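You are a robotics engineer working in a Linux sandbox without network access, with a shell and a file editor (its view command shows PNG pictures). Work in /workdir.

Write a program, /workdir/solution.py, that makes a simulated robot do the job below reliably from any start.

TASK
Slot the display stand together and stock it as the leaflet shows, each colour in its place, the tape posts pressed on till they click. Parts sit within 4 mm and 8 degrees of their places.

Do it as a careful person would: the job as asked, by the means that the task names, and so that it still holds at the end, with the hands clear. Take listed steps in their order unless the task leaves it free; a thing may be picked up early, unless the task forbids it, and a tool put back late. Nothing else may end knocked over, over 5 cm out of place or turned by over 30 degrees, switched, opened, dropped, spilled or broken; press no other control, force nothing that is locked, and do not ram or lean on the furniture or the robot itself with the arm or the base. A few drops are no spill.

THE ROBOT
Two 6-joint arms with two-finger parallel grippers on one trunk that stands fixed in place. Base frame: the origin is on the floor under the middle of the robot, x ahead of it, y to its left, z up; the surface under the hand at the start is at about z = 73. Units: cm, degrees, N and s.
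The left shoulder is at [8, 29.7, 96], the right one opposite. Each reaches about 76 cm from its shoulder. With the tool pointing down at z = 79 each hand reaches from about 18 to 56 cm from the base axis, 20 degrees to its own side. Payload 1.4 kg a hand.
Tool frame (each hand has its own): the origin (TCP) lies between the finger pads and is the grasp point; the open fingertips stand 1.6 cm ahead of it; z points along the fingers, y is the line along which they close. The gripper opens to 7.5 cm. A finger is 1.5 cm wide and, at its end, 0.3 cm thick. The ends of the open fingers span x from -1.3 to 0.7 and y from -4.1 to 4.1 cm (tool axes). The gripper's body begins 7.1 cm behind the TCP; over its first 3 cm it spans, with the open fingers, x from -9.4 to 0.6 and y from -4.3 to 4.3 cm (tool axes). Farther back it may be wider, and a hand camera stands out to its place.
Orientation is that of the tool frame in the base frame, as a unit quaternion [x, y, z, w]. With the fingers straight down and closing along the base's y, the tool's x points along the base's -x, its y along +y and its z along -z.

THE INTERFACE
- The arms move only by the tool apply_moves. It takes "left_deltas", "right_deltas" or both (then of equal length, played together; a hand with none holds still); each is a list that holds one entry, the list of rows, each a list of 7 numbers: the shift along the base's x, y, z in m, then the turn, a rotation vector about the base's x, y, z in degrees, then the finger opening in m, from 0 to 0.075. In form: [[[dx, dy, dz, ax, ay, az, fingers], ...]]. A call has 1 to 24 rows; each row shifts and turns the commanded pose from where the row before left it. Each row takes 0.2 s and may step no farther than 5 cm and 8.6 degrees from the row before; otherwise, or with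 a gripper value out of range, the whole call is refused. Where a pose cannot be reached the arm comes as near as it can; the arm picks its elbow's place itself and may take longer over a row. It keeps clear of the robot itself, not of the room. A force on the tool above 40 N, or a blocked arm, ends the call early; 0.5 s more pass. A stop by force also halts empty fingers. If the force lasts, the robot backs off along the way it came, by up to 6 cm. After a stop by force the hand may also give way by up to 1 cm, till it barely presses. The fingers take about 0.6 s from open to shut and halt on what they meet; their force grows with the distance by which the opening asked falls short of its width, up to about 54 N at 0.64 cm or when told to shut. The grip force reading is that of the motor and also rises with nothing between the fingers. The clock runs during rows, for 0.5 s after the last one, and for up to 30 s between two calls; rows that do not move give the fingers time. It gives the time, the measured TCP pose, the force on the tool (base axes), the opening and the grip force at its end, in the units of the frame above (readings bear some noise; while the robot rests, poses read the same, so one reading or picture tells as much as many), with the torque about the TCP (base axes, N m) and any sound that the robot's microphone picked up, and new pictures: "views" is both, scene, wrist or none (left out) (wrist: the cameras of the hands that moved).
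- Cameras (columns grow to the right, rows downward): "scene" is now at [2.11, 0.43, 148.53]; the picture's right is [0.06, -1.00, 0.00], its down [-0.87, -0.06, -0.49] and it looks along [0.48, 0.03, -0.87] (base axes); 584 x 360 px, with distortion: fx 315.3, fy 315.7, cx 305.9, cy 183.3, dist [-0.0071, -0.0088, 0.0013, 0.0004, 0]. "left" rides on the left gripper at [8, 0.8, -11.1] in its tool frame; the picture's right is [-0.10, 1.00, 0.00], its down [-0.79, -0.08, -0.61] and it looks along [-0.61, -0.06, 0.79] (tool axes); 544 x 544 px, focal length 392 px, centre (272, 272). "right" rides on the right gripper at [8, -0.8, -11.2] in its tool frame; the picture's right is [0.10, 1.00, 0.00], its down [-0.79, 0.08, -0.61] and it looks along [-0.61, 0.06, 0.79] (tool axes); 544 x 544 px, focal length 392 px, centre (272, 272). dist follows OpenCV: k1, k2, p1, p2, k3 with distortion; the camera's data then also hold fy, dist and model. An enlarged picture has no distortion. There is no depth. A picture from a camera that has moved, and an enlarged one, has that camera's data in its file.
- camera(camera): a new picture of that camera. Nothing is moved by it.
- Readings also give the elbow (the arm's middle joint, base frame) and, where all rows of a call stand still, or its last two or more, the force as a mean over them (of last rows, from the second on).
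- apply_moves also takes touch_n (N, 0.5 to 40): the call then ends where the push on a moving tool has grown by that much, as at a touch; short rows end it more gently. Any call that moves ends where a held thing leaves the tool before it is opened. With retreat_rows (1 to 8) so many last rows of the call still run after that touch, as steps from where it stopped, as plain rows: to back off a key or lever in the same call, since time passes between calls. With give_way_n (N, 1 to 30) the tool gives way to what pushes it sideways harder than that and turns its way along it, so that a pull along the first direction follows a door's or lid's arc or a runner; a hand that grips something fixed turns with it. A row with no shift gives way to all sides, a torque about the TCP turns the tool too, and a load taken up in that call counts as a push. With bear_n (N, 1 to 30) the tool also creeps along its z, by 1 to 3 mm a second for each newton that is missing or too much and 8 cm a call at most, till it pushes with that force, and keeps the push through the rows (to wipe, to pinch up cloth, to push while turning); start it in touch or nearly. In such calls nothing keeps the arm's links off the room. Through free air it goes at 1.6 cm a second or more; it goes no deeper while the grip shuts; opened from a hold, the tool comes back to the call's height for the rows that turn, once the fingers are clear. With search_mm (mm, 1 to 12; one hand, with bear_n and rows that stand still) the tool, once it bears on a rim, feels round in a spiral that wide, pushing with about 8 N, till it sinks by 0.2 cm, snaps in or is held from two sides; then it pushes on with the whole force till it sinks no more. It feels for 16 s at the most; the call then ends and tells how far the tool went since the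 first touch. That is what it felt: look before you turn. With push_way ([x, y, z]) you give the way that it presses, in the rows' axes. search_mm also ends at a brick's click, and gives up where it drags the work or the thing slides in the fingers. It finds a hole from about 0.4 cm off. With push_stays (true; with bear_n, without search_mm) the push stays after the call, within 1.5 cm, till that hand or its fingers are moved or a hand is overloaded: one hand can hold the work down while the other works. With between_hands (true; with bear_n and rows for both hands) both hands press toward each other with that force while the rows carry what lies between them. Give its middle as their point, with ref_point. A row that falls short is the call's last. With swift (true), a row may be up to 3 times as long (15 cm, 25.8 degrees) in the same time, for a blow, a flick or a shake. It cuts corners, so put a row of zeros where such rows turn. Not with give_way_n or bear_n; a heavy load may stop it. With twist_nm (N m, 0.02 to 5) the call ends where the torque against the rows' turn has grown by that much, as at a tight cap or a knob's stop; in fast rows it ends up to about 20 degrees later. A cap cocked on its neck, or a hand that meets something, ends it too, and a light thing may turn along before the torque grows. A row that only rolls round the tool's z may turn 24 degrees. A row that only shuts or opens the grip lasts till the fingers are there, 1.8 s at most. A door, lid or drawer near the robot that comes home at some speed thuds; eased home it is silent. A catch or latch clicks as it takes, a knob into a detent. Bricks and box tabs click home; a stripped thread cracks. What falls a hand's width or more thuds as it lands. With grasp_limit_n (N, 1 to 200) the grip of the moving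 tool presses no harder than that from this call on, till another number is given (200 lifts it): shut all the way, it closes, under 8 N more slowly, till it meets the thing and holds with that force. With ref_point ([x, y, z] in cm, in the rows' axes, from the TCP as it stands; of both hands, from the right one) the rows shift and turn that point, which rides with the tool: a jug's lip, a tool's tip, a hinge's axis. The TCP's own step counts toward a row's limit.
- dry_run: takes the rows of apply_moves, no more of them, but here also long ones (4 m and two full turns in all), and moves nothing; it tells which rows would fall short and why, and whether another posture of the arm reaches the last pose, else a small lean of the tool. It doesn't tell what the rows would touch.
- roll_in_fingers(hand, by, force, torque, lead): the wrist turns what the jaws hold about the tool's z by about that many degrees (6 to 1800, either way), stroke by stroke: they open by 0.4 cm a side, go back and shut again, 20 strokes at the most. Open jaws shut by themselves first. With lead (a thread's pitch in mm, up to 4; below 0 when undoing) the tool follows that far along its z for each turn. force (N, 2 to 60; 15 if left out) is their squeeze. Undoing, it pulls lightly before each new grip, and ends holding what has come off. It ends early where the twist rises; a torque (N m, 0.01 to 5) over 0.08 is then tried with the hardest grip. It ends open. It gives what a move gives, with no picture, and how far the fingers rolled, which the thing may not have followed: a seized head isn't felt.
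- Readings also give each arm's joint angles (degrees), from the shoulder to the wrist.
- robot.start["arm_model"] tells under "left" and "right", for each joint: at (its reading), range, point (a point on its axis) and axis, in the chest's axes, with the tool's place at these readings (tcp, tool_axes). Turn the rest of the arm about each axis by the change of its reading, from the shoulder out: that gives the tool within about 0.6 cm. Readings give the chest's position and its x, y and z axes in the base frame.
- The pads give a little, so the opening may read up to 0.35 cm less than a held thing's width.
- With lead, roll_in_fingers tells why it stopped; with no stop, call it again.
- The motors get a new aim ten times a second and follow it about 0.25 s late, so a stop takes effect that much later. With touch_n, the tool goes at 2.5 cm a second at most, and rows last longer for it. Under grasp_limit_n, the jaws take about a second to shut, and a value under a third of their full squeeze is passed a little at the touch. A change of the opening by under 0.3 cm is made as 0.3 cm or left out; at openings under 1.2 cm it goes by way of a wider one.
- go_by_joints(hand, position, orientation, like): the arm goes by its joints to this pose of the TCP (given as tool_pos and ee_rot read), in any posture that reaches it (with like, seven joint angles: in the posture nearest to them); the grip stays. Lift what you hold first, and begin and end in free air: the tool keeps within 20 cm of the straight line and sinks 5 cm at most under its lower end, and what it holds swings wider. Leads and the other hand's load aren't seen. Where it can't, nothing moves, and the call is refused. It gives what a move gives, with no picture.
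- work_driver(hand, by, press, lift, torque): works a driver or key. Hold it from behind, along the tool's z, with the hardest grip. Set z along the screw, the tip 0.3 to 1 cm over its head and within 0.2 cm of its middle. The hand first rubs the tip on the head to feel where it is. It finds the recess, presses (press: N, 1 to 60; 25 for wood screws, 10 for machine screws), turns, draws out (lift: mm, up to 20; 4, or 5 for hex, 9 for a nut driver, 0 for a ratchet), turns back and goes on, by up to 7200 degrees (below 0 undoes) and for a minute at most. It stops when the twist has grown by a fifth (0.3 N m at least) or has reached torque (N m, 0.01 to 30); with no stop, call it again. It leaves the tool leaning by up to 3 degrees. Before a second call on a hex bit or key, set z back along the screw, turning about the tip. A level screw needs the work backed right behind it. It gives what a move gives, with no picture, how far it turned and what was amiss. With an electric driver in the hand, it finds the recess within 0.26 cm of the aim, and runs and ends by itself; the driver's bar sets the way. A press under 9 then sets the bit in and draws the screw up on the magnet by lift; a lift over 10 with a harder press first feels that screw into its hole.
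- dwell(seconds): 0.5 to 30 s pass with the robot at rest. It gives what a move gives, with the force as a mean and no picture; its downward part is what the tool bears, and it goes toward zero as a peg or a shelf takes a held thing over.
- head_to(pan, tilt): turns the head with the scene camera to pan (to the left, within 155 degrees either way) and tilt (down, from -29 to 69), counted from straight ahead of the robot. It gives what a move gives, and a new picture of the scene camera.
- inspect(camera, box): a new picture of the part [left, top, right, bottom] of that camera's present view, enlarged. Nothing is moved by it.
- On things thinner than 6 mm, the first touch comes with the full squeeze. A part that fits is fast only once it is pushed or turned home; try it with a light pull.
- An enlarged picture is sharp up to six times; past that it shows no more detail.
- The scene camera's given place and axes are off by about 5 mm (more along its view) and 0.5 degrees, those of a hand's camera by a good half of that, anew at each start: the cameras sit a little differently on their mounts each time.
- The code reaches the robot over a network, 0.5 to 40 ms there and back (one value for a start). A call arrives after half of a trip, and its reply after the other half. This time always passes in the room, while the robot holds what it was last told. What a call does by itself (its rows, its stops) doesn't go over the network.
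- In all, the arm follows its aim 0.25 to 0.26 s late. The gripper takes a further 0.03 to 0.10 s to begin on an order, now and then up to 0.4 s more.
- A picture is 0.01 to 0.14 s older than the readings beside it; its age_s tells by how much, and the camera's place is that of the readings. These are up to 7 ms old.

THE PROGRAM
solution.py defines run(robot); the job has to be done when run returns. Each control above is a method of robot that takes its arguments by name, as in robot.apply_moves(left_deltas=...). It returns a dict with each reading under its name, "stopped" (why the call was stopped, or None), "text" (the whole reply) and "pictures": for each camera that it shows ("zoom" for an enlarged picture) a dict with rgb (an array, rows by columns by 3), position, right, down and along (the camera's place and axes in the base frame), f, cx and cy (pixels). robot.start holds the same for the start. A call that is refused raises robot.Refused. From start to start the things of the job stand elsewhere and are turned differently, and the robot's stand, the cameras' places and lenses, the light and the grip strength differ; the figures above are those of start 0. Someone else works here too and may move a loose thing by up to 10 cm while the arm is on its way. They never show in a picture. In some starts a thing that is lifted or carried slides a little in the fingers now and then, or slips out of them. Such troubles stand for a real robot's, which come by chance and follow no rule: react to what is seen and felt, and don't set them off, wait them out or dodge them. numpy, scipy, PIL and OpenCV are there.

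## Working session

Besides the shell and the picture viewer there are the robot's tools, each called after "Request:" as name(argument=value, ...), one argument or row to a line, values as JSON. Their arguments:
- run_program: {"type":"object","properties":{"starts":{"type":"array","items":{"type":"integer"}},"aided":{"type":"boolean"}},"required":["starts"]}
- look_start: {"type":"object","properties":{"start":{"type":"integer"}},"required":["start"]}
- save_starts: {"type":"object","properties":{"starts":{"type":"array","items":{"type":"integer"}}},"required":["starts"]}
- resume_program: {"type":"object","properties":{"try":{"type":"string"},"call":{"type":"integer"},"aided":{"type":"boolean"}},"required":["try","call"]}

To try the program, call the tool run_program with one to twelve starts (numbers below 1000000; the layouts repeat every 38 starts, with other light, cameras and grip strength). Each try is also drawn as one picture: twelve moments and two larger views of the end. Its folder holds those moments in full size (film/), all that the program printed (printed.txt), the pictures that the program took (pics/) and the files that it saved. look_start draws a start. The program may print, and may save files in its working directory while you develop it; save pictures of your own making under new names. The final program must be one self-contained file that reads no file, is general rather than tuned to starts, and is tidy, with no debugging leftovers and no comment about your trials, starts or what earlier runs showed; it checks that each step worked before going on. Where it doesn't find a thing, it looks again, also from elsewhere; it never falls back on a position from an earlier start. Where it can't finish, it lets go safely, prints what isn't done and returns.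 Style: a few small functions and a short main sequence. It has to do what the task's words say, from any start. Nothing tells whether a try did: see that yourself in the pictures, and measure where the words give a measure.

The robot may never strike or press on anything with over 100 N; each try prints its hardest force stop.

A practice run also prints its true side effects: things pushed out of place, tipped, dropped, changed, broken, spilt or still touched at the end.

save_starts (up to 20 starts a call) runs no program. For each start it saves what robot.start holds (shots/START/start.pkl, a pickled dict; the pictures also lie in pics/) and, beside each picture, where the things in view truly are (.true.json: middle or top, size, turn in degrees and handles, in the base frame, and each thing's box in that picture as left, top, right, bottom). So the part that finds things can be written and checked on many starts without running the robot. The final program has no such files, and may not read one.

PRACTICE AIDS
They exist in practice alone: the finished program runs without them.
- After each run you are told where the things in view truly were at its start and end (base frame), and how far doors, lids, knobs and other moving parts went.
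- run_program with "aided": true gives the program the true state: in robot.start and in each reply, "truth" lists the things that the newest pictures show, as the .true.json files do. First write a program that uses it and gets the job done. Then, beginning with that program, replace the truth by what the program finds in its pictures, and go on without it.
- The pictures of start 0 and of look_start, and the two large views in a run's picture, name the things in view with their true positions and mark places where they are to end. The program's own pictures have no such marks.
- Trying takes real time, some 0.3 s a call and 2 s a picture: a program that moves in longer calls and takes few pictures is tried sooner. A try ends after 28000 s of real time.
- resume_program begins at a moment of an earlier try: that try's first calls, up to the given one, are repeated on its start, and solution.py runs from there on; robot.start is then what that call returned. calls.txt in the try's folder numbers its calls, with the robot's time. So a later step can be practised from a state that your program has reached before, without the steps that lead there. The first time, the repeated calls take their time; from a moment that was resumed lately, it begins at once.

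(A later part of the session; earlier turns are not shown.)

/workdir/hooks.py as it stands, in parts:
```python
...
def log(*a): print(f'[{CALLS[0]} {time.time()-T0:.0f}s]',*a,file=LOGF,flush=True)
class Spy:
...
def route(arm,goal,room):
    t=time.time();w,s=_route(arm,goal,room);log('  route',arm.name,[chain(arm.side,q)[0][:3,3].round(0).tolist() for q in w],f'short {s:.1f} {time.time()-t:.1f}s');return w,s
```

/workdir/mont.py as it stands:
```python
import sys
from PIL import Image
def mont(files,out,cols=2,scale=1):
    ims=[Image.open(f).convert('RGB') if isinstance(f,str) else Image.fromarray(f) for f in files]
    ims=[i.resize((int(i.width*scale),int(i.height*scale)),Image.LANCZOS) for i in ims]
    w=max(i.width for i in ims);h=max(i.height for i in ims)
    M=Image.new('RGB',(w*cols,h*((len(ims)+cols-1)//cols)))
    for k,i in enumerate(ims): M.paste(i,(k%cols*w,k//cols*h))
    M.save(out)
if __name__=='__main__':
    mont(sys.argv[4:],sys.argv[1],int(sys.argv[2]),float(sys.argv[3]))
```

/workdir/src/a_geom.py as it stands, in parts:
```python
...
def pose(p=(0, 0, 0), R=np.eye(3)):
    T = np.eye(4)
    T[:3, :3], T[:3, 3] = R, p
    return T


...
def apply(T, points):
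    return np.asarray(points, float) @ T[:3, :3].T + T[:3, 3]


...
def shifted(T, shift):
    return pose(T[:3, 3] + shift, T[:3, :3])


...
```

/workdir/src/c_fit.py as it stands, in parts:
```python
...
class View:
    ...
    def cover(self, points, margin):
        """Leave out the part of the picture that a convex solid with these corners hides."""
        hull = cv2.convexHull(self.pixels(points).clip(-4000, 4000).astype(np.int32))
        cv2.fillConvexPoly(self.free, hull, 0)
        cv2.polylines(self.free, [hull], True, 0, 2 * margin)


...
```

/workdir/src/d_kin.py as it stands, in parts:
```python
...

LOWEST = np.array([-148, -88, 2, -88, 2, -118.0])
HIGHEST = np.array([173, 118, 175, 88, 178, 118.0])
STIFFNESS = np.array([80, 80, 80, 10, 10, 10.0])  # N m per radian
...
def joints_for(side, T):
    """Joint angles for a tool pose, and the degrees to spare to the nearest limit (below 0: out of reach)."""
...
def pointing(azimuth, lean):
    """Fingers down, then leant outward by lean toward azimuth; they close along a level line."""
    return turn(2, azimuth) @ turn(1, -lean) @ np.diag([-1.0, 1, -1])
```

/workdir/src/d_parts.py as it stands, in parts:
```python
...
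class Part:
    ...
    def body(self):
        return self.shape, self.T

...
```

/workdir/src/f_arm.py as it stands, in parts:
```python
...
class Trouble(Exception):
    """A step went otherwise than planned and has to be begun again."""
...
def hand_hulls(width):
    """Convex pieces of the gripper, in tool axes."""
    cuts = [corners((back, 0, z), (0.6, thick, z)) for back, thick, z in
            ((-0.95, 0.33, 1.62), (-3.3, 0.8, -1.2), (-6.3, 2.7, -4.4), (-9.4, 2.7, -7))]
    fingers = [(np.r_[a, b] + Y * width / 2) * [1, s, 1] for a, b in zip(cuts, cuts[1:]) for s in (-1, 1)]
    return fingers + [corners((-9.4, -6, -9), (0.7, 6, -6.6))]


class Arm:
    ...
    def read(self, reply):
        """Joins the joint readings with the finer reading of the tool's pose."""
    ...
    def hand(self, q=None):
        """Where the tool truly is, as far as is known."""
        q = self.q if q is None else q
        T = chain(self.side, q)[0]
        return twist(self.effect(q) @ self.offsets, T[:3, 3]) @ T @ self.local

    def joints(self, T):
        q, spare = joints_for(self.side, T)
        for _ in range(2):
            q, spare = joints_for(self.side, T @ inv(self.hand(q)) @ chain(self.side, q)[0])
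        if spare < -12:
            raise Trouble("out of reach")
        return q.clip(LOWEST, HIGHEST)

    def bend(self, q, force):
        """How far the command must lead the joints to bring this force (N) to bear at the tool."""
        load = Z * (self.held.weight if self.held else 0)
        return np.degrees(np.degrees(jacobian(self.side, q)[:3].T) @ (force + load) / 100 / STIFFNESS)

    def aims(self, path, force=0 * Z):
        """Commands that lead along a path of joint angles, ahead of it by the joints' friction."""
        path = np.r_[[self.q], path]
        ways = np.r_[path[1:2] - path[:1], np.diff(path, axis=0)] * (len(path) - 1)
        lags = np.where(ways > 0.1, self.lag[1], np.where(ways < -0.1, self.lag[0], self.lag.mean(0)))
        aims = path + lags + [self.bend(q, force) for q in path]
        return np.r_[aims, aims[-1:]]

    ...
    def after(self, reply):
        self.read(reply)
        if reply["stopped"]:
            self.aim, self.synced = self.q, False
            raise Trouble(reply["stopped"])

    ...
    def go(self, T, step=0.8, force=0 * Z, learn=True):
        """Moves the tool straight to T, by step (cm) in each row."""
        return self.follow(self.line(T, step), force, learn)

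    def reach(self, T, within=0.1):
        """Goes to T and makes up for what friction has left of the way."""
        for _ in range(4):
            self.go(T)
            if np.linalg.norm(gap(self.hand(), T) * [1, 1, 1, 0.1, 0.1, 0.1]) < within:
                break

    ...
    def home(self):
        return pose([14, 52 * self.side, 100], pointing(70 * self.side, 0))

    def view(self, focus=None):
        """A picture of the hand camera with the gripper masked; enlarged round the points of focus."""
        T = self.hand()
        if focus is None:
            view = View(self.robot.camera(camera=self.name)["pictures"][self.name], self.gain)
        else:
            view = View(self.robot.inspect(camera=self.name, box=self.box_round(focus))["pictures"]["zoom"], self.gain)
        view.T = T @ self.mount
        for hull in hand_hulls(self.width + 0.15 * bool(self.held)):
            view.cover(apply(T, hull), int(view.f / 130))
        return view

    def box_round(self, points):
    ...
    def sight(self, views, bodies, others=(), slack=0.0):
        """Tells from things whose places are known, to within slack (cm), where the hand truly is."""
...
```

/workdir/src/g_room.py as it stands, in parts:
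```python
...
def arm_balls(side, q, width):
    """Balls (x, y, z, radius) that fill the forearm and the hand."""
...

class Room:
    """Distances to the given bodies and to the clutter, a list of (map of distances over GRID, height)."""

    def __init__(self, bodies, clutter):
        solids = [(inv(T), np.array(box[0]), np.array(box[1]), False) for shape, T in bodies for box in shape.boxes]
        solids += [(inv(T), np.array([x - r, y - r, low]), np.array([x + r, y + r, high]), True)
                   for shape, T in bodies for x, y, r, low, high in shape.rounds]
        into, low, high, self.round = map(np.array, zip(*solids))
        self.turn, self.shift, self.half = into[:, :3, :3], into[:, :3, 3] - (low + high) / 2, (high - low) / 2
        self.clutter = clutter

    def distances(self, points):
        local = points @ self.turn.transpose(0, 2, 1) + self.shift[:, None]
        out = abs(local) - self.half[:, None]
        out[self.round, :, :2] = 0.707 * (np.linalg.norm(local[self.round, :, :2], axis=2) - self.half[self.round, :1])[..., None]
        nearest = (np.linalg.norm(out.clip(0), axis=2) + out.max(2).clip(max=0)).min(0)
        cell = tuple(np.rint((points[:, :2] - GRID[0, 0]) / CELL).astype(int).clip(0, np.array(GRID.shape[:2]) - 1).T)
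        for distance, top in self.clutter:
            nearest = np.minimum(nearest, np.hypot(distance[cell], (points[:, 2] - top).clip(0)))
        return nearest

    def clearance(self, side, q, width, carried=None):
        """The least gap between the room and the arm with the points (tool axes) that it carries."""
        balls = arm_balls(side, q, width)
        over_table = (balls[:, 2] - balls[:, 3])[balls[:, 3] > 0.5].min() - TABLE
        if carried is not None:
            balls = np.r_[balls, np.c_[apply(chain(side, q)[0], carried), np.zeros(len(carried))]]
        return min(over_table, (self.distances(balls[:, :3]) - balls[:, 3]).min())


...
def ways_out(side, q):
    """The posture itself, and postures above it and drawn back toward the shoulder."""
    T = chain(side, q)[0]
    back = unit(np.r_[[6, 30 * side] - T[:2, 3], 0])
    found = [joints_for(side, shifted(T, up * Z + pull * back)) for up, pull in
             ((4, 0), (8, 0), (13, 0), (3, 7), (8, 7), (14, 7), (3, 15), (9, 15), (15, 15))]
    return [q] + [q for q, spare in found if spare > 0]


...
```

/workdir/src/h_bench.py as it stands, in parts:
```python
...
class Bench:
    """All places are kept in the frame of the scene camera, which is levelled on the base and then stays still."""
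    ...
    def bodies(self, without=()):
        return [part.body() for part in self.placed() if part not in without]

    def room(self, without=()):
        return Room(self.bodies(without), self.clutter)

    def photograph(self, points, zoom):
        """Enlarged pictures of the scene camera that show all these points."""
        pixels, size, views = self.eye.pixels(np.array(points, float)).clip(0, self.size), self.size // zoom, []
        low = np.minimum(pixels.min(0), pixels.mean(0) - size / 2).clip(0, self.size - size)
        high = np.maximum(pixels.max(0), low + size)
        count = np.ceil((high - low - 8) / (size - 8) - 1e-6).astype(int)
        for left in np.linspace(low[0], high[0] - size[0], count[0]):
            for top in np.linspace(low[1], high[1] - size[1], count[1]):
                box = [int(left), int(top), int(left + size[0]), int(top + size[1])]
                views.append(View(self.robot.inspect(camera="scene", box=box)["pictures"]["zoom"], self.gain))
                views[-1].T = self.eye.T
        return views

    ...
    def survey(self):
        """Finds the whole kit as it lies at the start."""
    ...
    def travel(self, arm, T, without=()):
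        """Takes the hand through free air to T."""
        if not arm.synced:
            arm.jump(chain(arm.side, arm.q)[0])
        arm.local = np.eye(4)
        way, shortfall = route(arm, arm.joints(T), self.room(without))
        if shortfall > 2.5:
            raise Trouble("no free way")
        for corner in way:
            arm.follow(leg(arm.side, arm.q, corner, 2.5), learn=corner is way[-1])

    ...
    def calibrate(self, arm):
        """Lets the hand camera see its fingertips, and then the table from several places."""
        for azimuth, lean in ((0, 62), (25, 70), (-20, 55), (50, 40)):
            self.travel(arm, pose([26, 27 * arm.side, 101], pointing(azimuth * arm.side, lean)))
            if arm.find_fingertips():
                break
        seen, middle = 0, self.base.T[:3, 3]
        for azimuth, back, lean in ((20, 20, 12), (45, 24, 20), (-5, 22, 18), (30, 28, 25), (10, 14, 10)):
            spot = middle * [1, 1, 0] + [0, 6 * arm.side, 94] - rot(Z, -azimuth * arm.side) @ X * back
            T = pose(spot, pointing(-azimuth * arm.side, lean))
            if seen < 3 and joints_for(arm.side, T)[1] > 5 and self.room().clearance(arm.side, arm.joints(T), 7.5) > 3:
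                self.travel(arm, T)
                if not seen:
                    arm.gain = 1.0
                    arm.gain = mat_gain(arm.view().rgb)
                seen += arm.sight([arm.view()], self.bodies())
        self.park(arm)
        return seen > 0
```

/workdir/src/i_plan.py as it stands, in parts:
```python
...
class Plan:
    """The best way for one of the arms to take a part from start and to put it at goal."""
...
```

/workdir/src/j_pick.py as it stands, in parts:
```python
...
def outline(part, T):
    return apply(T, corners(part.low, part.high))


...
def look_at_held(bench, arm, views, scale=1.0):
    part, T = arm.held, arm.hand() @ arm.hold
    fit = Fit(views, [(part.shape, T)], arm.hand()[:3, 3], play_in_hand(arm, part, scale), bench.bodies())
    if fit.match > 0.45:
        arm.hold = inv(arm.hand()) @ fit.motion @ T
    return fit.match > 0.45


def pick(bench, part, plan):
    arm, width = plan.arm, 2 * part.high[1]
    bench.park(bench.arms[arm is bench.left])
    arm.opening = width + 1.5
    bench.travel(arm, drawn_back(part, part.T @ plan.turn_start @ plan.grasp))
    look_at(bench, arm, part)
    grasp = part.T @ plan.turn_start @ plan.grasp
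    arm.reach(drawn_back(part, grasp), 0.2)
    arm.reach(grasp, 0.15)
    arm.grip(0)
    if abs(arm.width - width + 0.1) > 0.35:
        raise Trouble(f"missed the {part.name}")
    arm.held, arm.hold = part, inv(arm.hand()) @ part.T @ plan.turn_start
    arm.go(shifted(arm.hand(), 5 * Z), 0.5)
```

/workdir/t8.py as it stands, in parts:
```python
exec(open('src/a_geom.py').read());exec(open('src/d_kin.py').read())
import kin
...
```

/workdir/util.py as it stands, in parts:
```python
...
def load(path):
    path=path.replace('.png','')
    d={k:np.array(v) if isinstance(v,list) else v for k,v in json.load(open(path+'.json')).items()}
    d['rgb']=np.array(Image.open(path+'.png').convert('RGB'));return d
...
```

```bash
cd /workdir && python3 - <<'E'
s=open('src/d_kin.py').read()
s=s.replace('''LOWEST = np.array([-148, -88, 2, -88, 2, -118.0])
HIGHEST = np.array([173, 118, 175, 88, 178, 118.0])''','''LOWEST = np.array([-146, -86, 4, -86.5, 4, -116.5])
HIGHEST = np.array([171, 116, 156, 86.5, 176, 116.5])''')
open('src/d_kin.py','w').write(s)
s=open('src/f_arm.py').read()
s=s.replace('''        aims = path + lags + [self.bend(q, force) for q in path]
''','''        aims = (path + lags + [self.bend(q, force) for q in path]).clip(LOWEST, HIGHEST)
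''')
s=s.replace('''        if reply["stopped"]:
            self.aim, self.synced = self.q, False
            raise Trouble(reply["stopped"])''','''        if reply["stopped"] or self.name + " hand out of reach" in reply["text"]:
            self.aim, self.synced = self.q, False
            raise Trouble(reply["stopped"] or "out of reach")''')
s=s.replace("pose([14, 52 * self.side, 100], pointing(70 * self.side, 0))","pose([15, 54 * self.side, 98], pointing(70 * self.side, 10))")
open('src/f_arm.py','w').write(s)
s=open('src/g_room.py').read()
s=s.replace('''class Room:''','''def off_robot(balls):
    """The least gap between these balls and the robot's deck and shoulder columns."""
    x, y, z = balls[:, 0], abs(balls[:, 1]), balls[:, 2]
    gaps = [np.linalg.norm(out.clip(0), axis=1) + out.max(1).clip(max=0) - balls[:, 3]
            for out in (np.c_[x - 17, y - 44, z - 85.7], np.c_[np.hypot(x - 6, y - 30) - 6.5, z - 112])]
    return np.min(gaps)


class Room:''')
s=s.replace('''        over_table = (balls[:, 2] - balls[:, 3])[balls[:, 3] > 0.5].min() - TABLE
''','''        free = min((balls[:, 2] - balls[:, 3])[balls[:, 3] > 0.5].min() - TABLE, off_robot(balls[:-6]))
''').replace("return min(over_table, (self","return min(free, (self")
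s=s.replace("if spare > 0]","if spare > 3]")
open('src/g_room.py','w').write(s)
s=open('src/h_bench.py').read()
s=s.replace("pose([26, 27 * arm.side, 101], pointing(azimuth * arm.side, lean))","pose([36, (30 + azimuth / 4) * arm.side, 103], pointing(azimuth * arm.side, lean))")
s=s.replace("((0, 62), (25, 70), (-20, 55), (50, 40))","((20, 62), (0, 70), (-20, 66), (40, 50))")
open('src/h_bench.py','w').write(s)
E
cat > solution.py <<'E'
exec(compile(open('/workdir/hooks.py').read(),'hooks','exec'))
def run(robot):
    b=Bench(Spy(robot));log('survey',b.survey())
    for a in b.arms: log('cal',b.calibrate(a),a.offsets,a.mount[:3,3])
    part=b.kit[1];room=b.room([part])
    plan=Plan(b.arms,part,part.T,b.base.T@part.seat,b.room(),Room([b.base.body(),(part.shape,b.base.T@part.seat)],b.clutter));a=plan.arm
    log(plan.worth,a.name,plan.grasp)
    pick(b,part,plan);log('width',a.width)
    look_at_held(b,a,[a.view()])
    T=shifted(b.base.T@part.seat,4*Z)@inv(a.hold)
    b.travel(a,T);a.reach(T)
    v=[a.view()];a.sight(v,b.bodies(),[(part.shape,a.hand()@a.hold)]);look_at_held(b,a,v)
    P=a.hand()@a.hold
    a.view(apply(P,[(-9,0,0),(-5,0,3)]));a.view(apply(P,[(9,0,0),(5,0,3)]))
    b.photograph(outline(part,P),6)
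    T=shifted(b.base.T@part.seat,10*Z)@pose(R=rot(Z,-40))@inv(a.hold)
    a.go(T);P=a.hand()@a.hold
    b.photograph(outline(part,P),6)
E
```

```text
(no output)
```

Request:
run_program(
  starts=[19],
)

```text
start 19: the program ran to its end; ended at 85 s after 55 calls; force stops 0; side effects: fs side1 is still touched; picture: runs/021_start19/film.png
truly, at the start (base frame, cm): stand base middle [46.5, -0.5, 73.9], turned -90.0 degrees; stepped side middle [47.9, 29.7, 83.5], turned -85.0 degrees; stepped side middle [48.3, 24.7, 83.5], turned -85.0 degrees; header sign middle [48.2, 19.7, 76.4], turned 5.0 degrees; stand shelf middle [46.2, -26.0, 73.5], turned 0.0 degrees; stand shelf middle [46.2, -34.0, 73.5], turned 0.0 degrees; stand shelf middle [46.2, -18.0, 74.0], turned 0.0 degrees; washi tape roll middle [24.2, -23.8, 73.7], turned -100.0 degrees; flower stamp middle [32.2, 3.6, 74.2], turned -119.0 degrees; washi tape roll middle [28.7, -33.7, 73.7], turned -59.0 degrees; flower stamp middle [25.1, 2.8, 74.2], turned 69.0 degrees; washi tape roll middle [31.8, -2.7, 73.7], turned 168.0 degrees; flower stamp middle [30.0, 18.6, 74.2], turned 79.0 degrees; glitter jar middle [28.3, -11.3, 74.9], turned 34.0 degrees; glitter jar middle [34.4, 30.5, 74.9], turned 14.0 degrees; glitter jar middle [24.2, 9.6, 74.9], turned 33.0 degrees
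truly, at the end (base frame, cm): stand base middle [46.5, -0.5, 73.9], turned -90.0 degrees; stepped side middle [47.9, 29.7, 83.5], turned -85.0 degrees; stepped side middle [46.2, -10.3, 92.6], turned -130.0 degrees; header sign middle [48.2, 19.7, 76.4], turned 5.0 degrees; stand shelf middle [46.2, -26.0, 73.5], turned 0.0 degrees; stand shelf middle [46.2, -34.0, 73.5], turned 0.0 degrees; stand shelf middle [46.2, -18.0, 74.0], turned 0.0 degrees; washi tape roll middle [24.2, -23.8, 73.7], turned -100.0 degrees; flower stamp middle [32.2, 3.6, 74.2], turned -119.0 degrees; washi tape roll middle [28.7, -33.7, 73.7], turned -59.0 degrees; flower stamp middle [25.1, 2.8, 74.2], turned 69.0 degrees; washi tape roll middle [31.8, -2.7, 73.7], turned 168.0 degrees; flower stamp middle [30.0, 18.6, 74.2], turned 79.0 degrees; glitter jar middle [28.3, -11.3, 74.9], turned 34.0 degrees; glitter jar middle [24.2, 9.6, 74.9], turned 33.0 degrees; glitter jar middle [26.6, 28.9, 74.9], turned 110.0 degrees
```

```bash
cd /workdir && tail -n +4 runs/021_start19/log.txt | cut -c1-170; ls runs/021_start19/pics | grep png | tail -14;  python3 mont.py /tmp/m.png 3 1 $(ls runs/021_start19/fit/*.jpg | tail -5)
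```

```text
[9 11s] survey True
[9 11s]   route left [[36.0, 35.0, 103.0]] short -0.1 0.0s
[10 13s] > find_fingertips left
[11 14s] < find_fingertips (True, array([  7.96,   1.1 , -11.21]))
[11 14s]   route left [[28.0, 12.0, 94.0]] short -0.1 0.0s
[14 15s]   fit4 sight m=0.84 n=1397 move [-0.47  0.56 -0.16  1.11  2.56 -1.49] sd [0.03 0.02 0.03 0.05 0.1  0.03]
[14 15s]   route left [[30.0, 23.0, 94.0]] short -0.1 0.0s
[16 17s]   fit5 sight m=0.79 n=1969 move [-0.    0.04 -0.08 -0.04  0.54 -0.  ] sd [0.03 0.02 0.03 0.04 0.07 0.04]
[16 17s]   route left [[25.0, 4.0, 94.0]] short -0.1 0.0s
[18 19s]   fit6 sight m=0.81 n=1502 move [ 0.25  0.08  0.21  0.3  -0.11 -0.08] sd [0.03 0.02 0.03 0.05 0.09 0.03]
[18 19s]   route left [[15.0, 53.0, 98.0]] short -0.1 0.0s
[20 20s] cal True [-0.09 -0.22 -0.44 -2.02  0.44  1.01  0.04  0.04  0.03 -0.38 -0.1  -0.2  -0.52 -0.04 -0.1 ] [  7.96   1.1  -11.21]
[20 20s]   route right [[36.0, -35.0, 103.0]] short -0.1 0.0s
[21 21s] > find_fingertips right
[22 22s] < find_fingertips (True, array([  7.74,  -0.86, -11.34]))
[22 22s]   route right [[28.0, -13.0, 94.0]] short -0.1 0.0s
[25 24s]   fit7 sight m=0.85 n=1319 move [-0.43 -0.27 -0.01 -0.28  1.86 -0.3 ] sd [0.03 0.02 0.03 0.05 0.09 0.03]
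[25 24s]   route right [[30.0, -24.0, 94.0]] short -0.1 0.0s
[27 25s]   fit8 sight m=0.87 n=1730 move [ 0.11 -0.15 -0.09 -0.09  0.15 -0.21] sd [0.03 0.02 0.03 0.05 0.07 0.04]
[27 25s]   route right [[25.0, -5.0, 94.0]] short -0.1 0.0s
[29 27s]   fit9 sight m=0.90 n=1537 move [ 0.02 -0.06  0.2   0.07 -0.07  0.04] sd [0.02 0.02 0.03 0.05 0.08 0.03]
[29 27s]   route right [[15.0, -54.0, 98.0]] short -0.1 0.0s
[31 29s] cal True [ 0.   -0.1  -0.17 -1.08  0.47 -0.42 -0.04  0.04  0.05  0.18 -0.32 -0.09 -0.18  0.11 -0.07] [  7.74  -0.86 -11.34]
[31 29s] 0.2909550631215701 left [[-0.77  0.    0.64  1.22]
 [ 0.    1.    0.    0.  ]
 [-0.64  0.   -0.77  6.15]
 [ 0.    0.    0.    1.  ]]
[31 29s]   route left [[45.0, 24.0, 87.0]] short -0.1 0.0s
[33 31s]   fit10 sight m=0.88 n=388 move [ 0.07  0.07 -0.16  0.56  0.04  0.3 ] sd [0.03 0.01 0.01 0.05 0.11 0.05]
[33 31s]   fit11 look_at m=0.88 n=120 move [0.12 0.   0.   0.   0.   0.02] sd [0.02 0.   0.   0.   0.   0.05]
[39 36s] width 0.54
[40 36s]   fit12 look_at_held m=0.70 n=47 move [ 0.12 -0.01 -0.01  0.39 -0.98  0.08] sd [0.03 0.01 0.05 0.09 0.49 0.11]
[40 36s]   route left [[50.0, 25.0, 92.0], [43.0, -4.0, 91.0], [48.0, -9.0, 83.0]] short -0.1 0.4s
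[48 44s]   fit13 sight m=0.85 n=236 move [ 0.12 -0.14  0.35 -0.27 -0.45  0.15] sd [0.03 0.02 0.03 0.05 0.11 0.07]
[48 44s]   fit14 look_at_held m=0.69 n=45 move [-0.07 -0.01 -0.32 -0.33  1.2  -0.4 ] sd [0.03 0.01 0.02 0.11 0.36 0.1 ]
025_zoom.png
028_right.png
029_right.png
031_right.png
034_right.png
040_left.png
049_left.png
059_left.png
060_zoom.png
061_zoom.png
062_zoom.png
063_zoom.png
066_zoom.png
067_zoom.png
```

View /tmp/m.png

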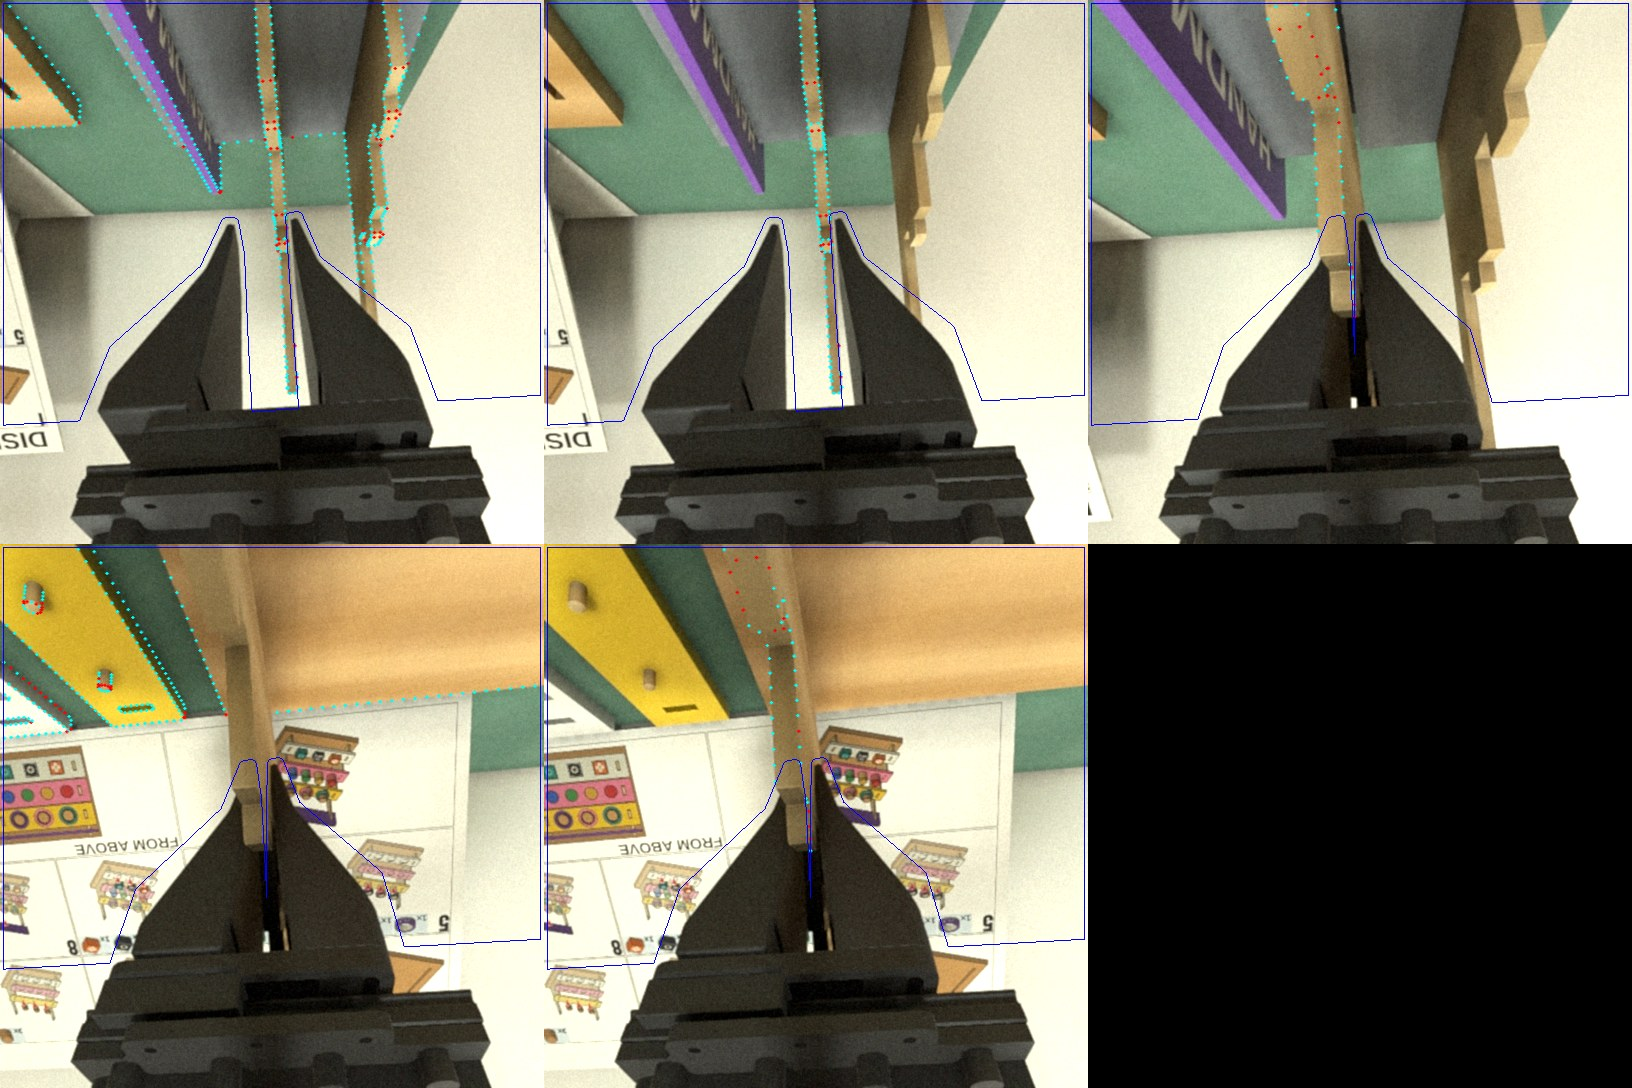

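```bash
cd /workdir/runs/021_start19/pics && python3 /workdir/mont.py /tmp/m.png 2 1.3 062_zoom.png 063_zoom.png 066_zoom.png 067_zoom.png
```

```text
(no output)
```

View /tmp/m.png

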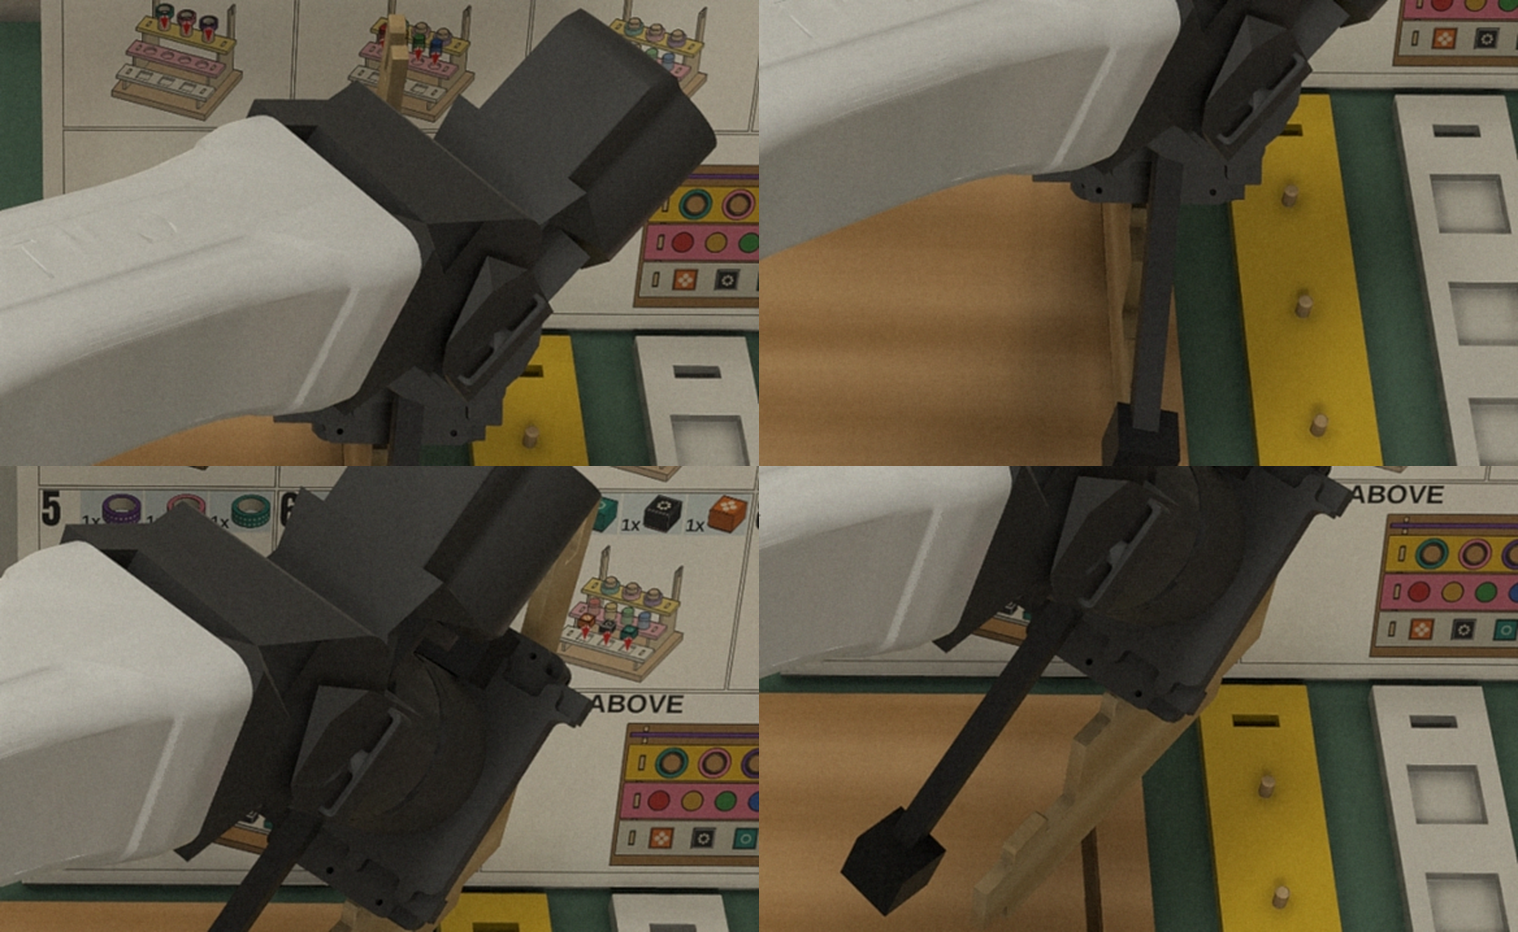

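```bash
cd /workdir && python3 - <<'E'
s=open('src/g_room.py').read()
s=s.replace('''    """Distances to the given bodies and to the clutter, a list of (map of distances over GRID, height)."""

    def __init__(self, bodies, clutter):''','''    """Distances to bodies, to balls and to the clutter, a list of (map of distances over GRID, height)."""

    def __init__(self, bodies, clutter, balls=()):''')
s=s.replace("        self.clutter = clutter\n","        self.clutter, self.balls = clutter, balls\n")
s=s.replace('''        return nearest
''','''        if len(self.balls):
            nearest = np.minimum(nearest, (np.linalg.norm(points[:, None] - self.balls[:, :3], axis=2) - self.balls[:, 3]).min(1))
        return nearest
''')
open('src/g_room.py','w').write(s)
s=open('src/h_bench.py').read()
s=s.replace('''    def photograph(''','''    def other(self, arm):
        return self.right if arm is self.left else self.left

    def room_for(self, arm, without=()):
        """The room with the other arm in it."""
        other = self.other(arm)
        return Room(self.bodies(without) + other.load(), self.clutter, arm_balls(other.side, other.q, other.width) + [0, 0, 0, 1.5])

    def photograph(''')
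s=s.replace("route(arm, arm.joints(T), self.room(without))","route(arm, arm.joints(T), self.room_for(arm, without))")
open('src/h_bench.py','w').write(s)
s=open('src/f_arm.py').read()
s=s.replace('''    def joints(self, T):''','''    def load(self):
        """What the hand holds, as a list of bodies."""
        return [(self.held.shape, self.hand() @ self.hold)] if self.held else []

    def joints(self, T):''')
s=s.replace('''        for hull in hand_hulls(self.width + 0.15 * bool(self.held)):
            view.cover(apply(T, hull), int(view.f / 130))
        return view
''','''        self.mask(view)
        return view

    def mask(self, view):
        for hull in hand_hulls(self.width + 0.15 * bool(self.held)):
            view.cover(apply(self.hand(), hull), int(view.f / 130))
''')
open('src/f_arm.py','w').write(s)
s=open('src/j_pick.py').read()
s=s.replace("bench.arms[arm is bench.left]","bench.other(arm)")
open('src/j_pick.py','w').write(s)
E
cat > src/k_fit_in.py <<'E'
# ---------------------------------------------------------------- fitting a part in its place

def watching_pose(bench, watcher, target, facing):
    """Where the free hand's camera sees the target well, as nearly as may be along the azimuth facing."""
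    room, options = bench.room_for(watcher), []
    for azimuth, slope, distance in itertools.product(range(-90, 91, 10), (42, 52, 62), (23, 27, 31, 36)):
        R = pointing(azimuth, slope - 24)
        eye = target - distance * pointing(azimuth, slope)[:, 2]
        cost = abs(azimuth - facing) / 25 + abs(slope - 52) / 20 + distance / 8
        options.append((cost, pose(eye - R @ watcher.mount[:3, 3], R)))
    for cost, T in sorted(options, key=lambda option: option[0]):
        q, spare = joints_for(watcher.side, T)
        if spare > 6 and room.clearance(watcher.side, q, 7.5) > 3.5:
            return T
    raise Trouble("no place to watch from")


def gauge(bench, arm, scale=1.0):
    """Measures with both hand cameras how the held part lies to the stand."""
    watcher, views = bench.other(arm), []
    stand = [part.body() for part in bench.kit if part.seated]
    for camera in (arm, watcher):
        view = camera.view()
        if camera is watcher:
            arm.mask(view)
        if camera.sight([view], stand, arm.load() + bench.bodies(), slack=0.1):
            views.append(view)
    return look_at_held(bench, arm, views, scale)
E
cat > solution.py <<'E'
exec(compile(open('/workdir/hooks.py').read(),'hooks','exec'))
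def run(robot):
    b=Bench(Spy(robot));log('survey',b.survey())
    for a in b.arms: log('cal',b.calibrate(a),a.offsets,a.mount[:3,3])
    part=b.kit[1];room=b.room([part]);S=b.base.T@part.seat
    plan=Plan(b.arms,part,part.T,S,b.room(),Room([b.base.body(),(part.shape,S)],b.clutter));a=plan.arm;w=b.other(a)
    log(plan.worth,a.name,plan.grasp)
    pick(b,part,plan);log('width',a.width)
    T=shifted(S,3.2*Z)@inv(a.hold)
    b.travel(a,T);a.reach(T)
    b.travel(w,watching_pose(b,w,apply(S,(0,0,3)),70))
    for k in range(3):
        gauge(b,a);log('err',gap(shifted(S,2*Z),a.hand()@a.hold));a.reach(shifted(S,2*Z)@inv(a.hold),.05);log('err',gap(shifted(S,2*Z),a.hand()@a.hold))
    P=a.hand()@a.hold
    w.view(apply(P,[(-9,0,0),(-5,0,3)]));w.view(apply(P,[(9,0,0),(5,0,3)]))
    a.go(shifted(S,.5*Z)@inv(a.hold),.2,-3*Z,False);log('err',gap(S,a.hand()@a.hold));gauge(b,a);log('err',gap(S,a.hand()@a.hold))
E
```

```text
(no output)
```

Request:
run_program(
  starts=[19,22],
)

```text
start 19: the program ran to its end; ended at 107 s after 72 calls; force stops 0; side effects: fs side1 is still touched; picture: runs/022_start19/film.png
truly, at the start (base frame, cm): stand base middle [46.5, -0.5, 73.9], turned -90.0 degrees; stepped side middle [47.9, 29.7, 83.5], turned -85.0 degrees; stepped side middle [48.3, 24.7, 83.5], turned -85.0 degrees; header sign middle [48.2, 19.7, 76.4], turned 5.0 degrees; stand shelf middle [46.2, -26.0, 73.5], turned 0.0 degrees; stand shelf middle [46.2, -34.0, 73.5], turned 0.0 degrees; stand shelf middle [46.2, -18.0, 74.0], turned 0.0 degrees; washi tape roll middle [24.2, -23.8, 73.7], turned -100.0 degrees; flower stamp middle [32.2, 3.6, 74.2], turned -119.0 degrees; washi tape roll middle [28.7, -33.7, 73.7], turned -59.0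 degrees; flower stamp middle [25.1, 2.8, 74.2], turned 69.0 degrees; washi tape roll middle [31.8, -2.7, 73.7], turned 168.0 degrees; flower stamp middle [30.0, 18.6, 74.2], turned 79.0 degrees; glitter jar middle [28.3, -11.3, 74.9], turned 34.0 degrees; glitter jar middle [34.4, 30.5, 74.9], turned 14.0 degrees; glitter jar middle [24.2, 9.6, 74.9], turned 33.0 degrees
truly, at the end (base frame, cm): stand base middle [46.5, -0.5, 73.9], turned -90.0 degrees; stepped side middle [47.9, 29.7, 83.5], turned -85.0 degrees; stepped side middle [46.6, -9.8, 84.7], turned -90.0 degrees; header sign middle [48.2, 19.7, 76.4], turned 5.0 degrees; stand shelf middle [46.2, -26.0, 73.5], turned 0.0 degrees; stand shelf middle [46.2, -34.0, 73.5], turned 0.0 degrees; stand shelf middle [46.2, -18.0, 74.0], turned 0.0 degrees; washi tape roll middle [24.2, -23.8, 73.7], turned -100.0 degrees; flower stamp middle [32.2, 3.6, 74.2], turned -119.0 degrees; washi tape roll middle [28.7, -33.7, 73.7], turned -59.0 degrees; flower stamp middle [25.1, 2.8, 74.2], turned 69.0 degrees; washi tape roll middle [31.8, -2.7, 73.7], turned 168.0 degrees; flower stamp middle [30.0, 18.6, 74.2], turned 79.0 degrees; glitter jar middle [28.3, -11.3, 74.9], turned 34.0 degrees; glitter jar middle [24.2, 9.6, 74.9], turned 33.0 degrees; glitter jar middle [26.6, 28.9, 74.9], turned 110.0 degrees

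start 22: the program ran to its end; ended at 109 s after 75 calls; force stops 0; side effects: fs side1 is still touched; picture: runs/022_start22/film.png
truly, at the start (base frame, cm): stand base middle [46.5, 4.5, 73.9], turned -90.0 degrees; stepped side middle [55.7, 32.4, 83.5], turned -96.0 degrees; stepped side middle [55.2, 27.4, 83.5], turned -96.0 degrees; header sign middle [54.2, 22.5, 76.4], turned -6.0 degrees; stand shelf middle [46.2, -21.0, 73.5], turned 0.0 degrees; stand shelf middle [46.0, -28.7, 73.5], turned -4.0 degrees; stand shelf middle [44.9, -13.0, 74.0], turned 2.0 degrees; washi tape roll middle [29.4, -18.5, 73.7], turned 8.0 degrees; flower stamp middle [28.7, 5.8, 74.2], turned -146.0 degrees; washi tape roll middle [25.7, -33.5, 73.7], turned -145.0 degrees; flower stamp middle [25.9, 32.2, 74.2], turned 21.0 degrees; washi tape roll middle [23.4, -8.3, 73.7], turned 138.0 degrees; flower stamp middle [27.9, 24.8, 74.2], turned 130.0 degrees; glitter jar middle [32.3, 18.3, 74.9], turned -28.0 degrees; glitter jar middle [35.2, 23.4, 74.9], turned 103.0 degrees; glitter jar middle [30.5, -1.7, 74.9], turned -176.0 degrees
truly, at the end (base frame, cm): stand base middle [46.5, 4.5, 73.9], turned -90.0 degrees; stepped side middle [55.7, 32.4, 83.5], turned -96.0 degrees; stepped side middle [46.3, -4.9, 84.7], turned -90.0 degrees; header sign middle [54.2, 22.5, 76.4], turned -6.0 degrees; stand shelf middle [46.2, -21.0, 73.5], turned 0.0 degrees; stand shelf middle [46.0, -28.7, 73.5], turned -4.0 degrees; stand shelf middle [44.9, -13.0, 74.0], turned 2.0 degrees; washi tape roll middle [29.4, -18.5, 73.7], turned 8.0 degrees; flower stamp middle [28.7, 5.8, 74.2], turned -146.0 degrees; washi tape roll middle [25.7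, -33.5, 73.7], turned -145.0 degrees; flower stamp middle [25.9, 32.2, 74.2], turned 21.0 degrees; washi tape roll middle [23.4, -8.3, 73.7], turned 138.0 degrees; flower stamp middle [27.9, 24.8, 74.2], turned 130.0 degrees; glitter jar middle [32.3, 18.3, 74.9], turned -28.0 degrees; glitter jar middle [30.5, -1.7, 74.9], turned -176.0 degrees; glitter jar middle [26.5, 12.5, 74.9], turned 144.0 degrees
```

```bash
cd /workdir && for s in 19 22; do sed -n '/width/,$p' runs/022_start$s/log.txt | cut -c1-170; done; python3 mont.py /tmp/m.png 3 1 runs/022_start19/fit/01[56].jpg  $(ls runs/022_start19/pics/*zoom.png | tail -2) runs/022_start19/fit/017.jpg
```

```text
[40 33s] width 0.54
[40 34s]   route left [[50.0, 25.0, 91.0], [43.0, -4.0, 90.0], [48.0, -9.0, 82.0]] short -0.1 0.6s
[47 40s]   route right [[40.0, -25.0, 92.0]] short -0.1 0.0s
[50 45s]   fit12 sight m=0.95 n=42 move [ 0.23 -0.15  0.41 -0.23 -0.12  0.24] sd [0.24 0.06 0.13 0.11 0.42 0.17]
[51 45s]   fit13 sight m=0.94 n=167 move [ 0.01  0.16 -0.16  0.13  0.14  0.1 ] sd [0.09 0.04 0.07 0.08 0.16 0.14]
[51 45s]   fit14 look_at_held m=0.68 n=175 move [ 0.02  0.12 -0.04 -0.11 -0.3  -0.15] sd [0.01 0.01 0.01 0.16 0.11 0.1 ]
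[51 45s] err [-0.1   0.45  0.56  0.4  -0.24 -0.09]
[55 48s] err [ 0.1   0.19 -0.15  0.22  0.09  0.17]
[56 48s]   fit15 sight m=1.00 n=42 move [ 0.08  0.06  0.09 -0.11 -0.06  0.13] sd [0.24 0.05 0.12 0.11 0.41 0.16]
[57 48s]   fit16 sight m=0.98 n=97 move [-0.05 -0.02 -0.09  0.02  0.18 -0.03] sd [0.08 0.04 0.07 0.09 0.15 0.13]
[57 49s]   fit17 look_at_held m=0.70 n=178 move [-0.   -0.01  0.01 -0.12 -0.11 -0.15] sd [0.01 0.01 0.01 0.16 0.11 0.1 ]
[57 49s] err [ 0.01  0.12 -0.24  0.21  0.04 -0.11]
[61 51s] err [-0.01  0.13 -0.13  0.17  0.06  0.08]
[62 51s]   fit18 sight m=1.00 n=42 move [ 0.01 -0.01  0.02  0.03 -0.05 -0.12] sd [0.23 0.05 0.12 0.1  0.41 0.16]
[63 52s]   fit19 sight m=0.90 n=167 move [-0.08 -0.04 -0.02 -0.02  0.06 -0.08] sd [0.09 0.04 0.06 0.08 0.16 0.14]
[63 52s]   fit20 look_at_held m=0.67 n=179 move [ 0.04  0.01 -0.01 -0.05  0.32  0.02] sd [0.01 0.01 0.01 0.16 0.11 0.1 ]
[63 52s] err [-0.02  0.14 -0.16  0.09  0.43  0.21]
[67 54s] err [-0.13 -0.02 -0.24  0.13  0.14 -0.07]
[70 56s] err [-0.03  0.31  1.19  0.56  0.31  0.18]
[71 57s]   fit21 sight m=0.00 n=0 move [-0.12  0.07 -0.22  0.25  0.21 -0.01] sd [0.26 0.24 0.21 0.43 0.45 0.5 ]
[72 57s]   fit22 sight m=1.00 n=88 move [-0.04 -0.05 -0.08  0.03  0.2  -0.03] sd [0.08 0.05 0.06 0.14 0.14 0.12]
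[72 57s]   fit23 look_at_held m=0.71 n=104 move [ 0.05  0.19  0.06 -1.78 -1.23 -1.17] sd [0.01 0.06 0.04 0.41 0.19 0.24]
[72 57s] err [ 0.15  0.33  1.23 -1.22 -0.92 -0.99]
[44 38s] width 0.55
[44 39s]   route left [[50.0, 28.0, 92.0], [43.0, -1.0, 91.0], [48.0, -5.0, 83.0]] short -0.1 0.8s
[51 45s]   route right [[41.0, -18.0, 88.0]] short -0.1 0.0s
[53 48s]   fit12 sight m=0.98 n=42 move [ 0.09 -0.09  0.14 -0.15 -0.08  0.11] sd [0.22 0.04 0.14 0.11 0.44 0.13]
[54 48s]   fit13 sight m=1.00 n=94 move [-0.26  0.06 -0.34 -0.02  0.12  0.02] sd [0.05 0.04 0.04 0.09 0.1  0.1 ]
[54 48s]   fit14 look_at_held m=0.65 n=196 move [ 0.07 -0.08 -0.11  0.08 -0.47 -0.18] sd [0.01 0.01 0.02 0.14 0.13 0.14]
[54 48s] err [-0.14  0.09  0.65  0.55 -0.03 -0.32]
[58 50s] err [0.03 0.11 0.07 0.09 0.05 0.08]
[59 51s]   fit15 sight m=1.00 n=42 move [-0.01  0.01 -0.01 -0.05  0.    0.01] sd [0.22 0.04 0.14 0.11 0.43 0.13]
[60 51s]   fit16 sight m=0.99 n=174 move [-0.02  0.01  0.02  0.02  0.   -0.17] sd [0.05 0.03 0.04 0.06 0.1  0.11]
[60 51s]   fit17 look_at_held m=0.60 n=195 move [-0.06  0.    0.05  0.03  0.3  -0.03] sd [0.01 0.01 0.02 0.14 0.13 0.14]
[60 51s] err [-0.05  0.11  0.13  0.17  0.34  0.03]
[64 53s] err [ 0.06 -0.11  0.09 -0.15 -0.13 -0.05]
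[65 53s]   fit18 sight m=1.00 n=42 move [ 0.01 -0.12  0.04 -0.08 -0.04 -0.1 ] sd [0.22 0.04 0.14 0.11 0.42 0.13]
[66 54s]   fit19 sight m=0.99 n=159 move [ 0.02 -0.11 -0.02 -0.22  0.08 -0.22] sd [0.05 0.03 0.04 0.06 0.1  0.11]
[66 54s]   fit20 look_at_held m=0.60 n=196 move [ 0.08 -0.02 -0.16 -0.65  0.36 -0.17] sd [0.01 0.01 0.02 0.15 0.13 0.13]
[66 54s] err [ 0.09 -0.08 -0.1  -0.73  0.28 -0.13]
[70 56s] err [-0.16  0.23 -0.18  0.28  0.33  0.11]
[73 58s] err [-0.27  0.4   1.09  0.95  0.45  0.1 ]
[74 58s]   fit21 sight m=0.00 n=0 move [-0.09  0.08 -0.13  0.07  0.13  0.05] sd [0.26 0.24 0.21 0.43 0.45 0.5 ]
[75 59s]   fit22 sight m=0.97 n=155 move [ 0.03 -0.    0.08 -0.08 -0.04 -0.07] sd [0.05 0.03 0.04 0.06 0.1  0.11]
[75 59s]   fit23 look_at_held m=0.63 n=118 move [ 0.01  0.15  0.22 -1.27 -0.75 -0.46] sd [0.01 0.05 0.02 0.45 0.14 0.22]
[75 59s] err [-0.17  0.41  1.29 -0.31 -0.29 -0.35]
```

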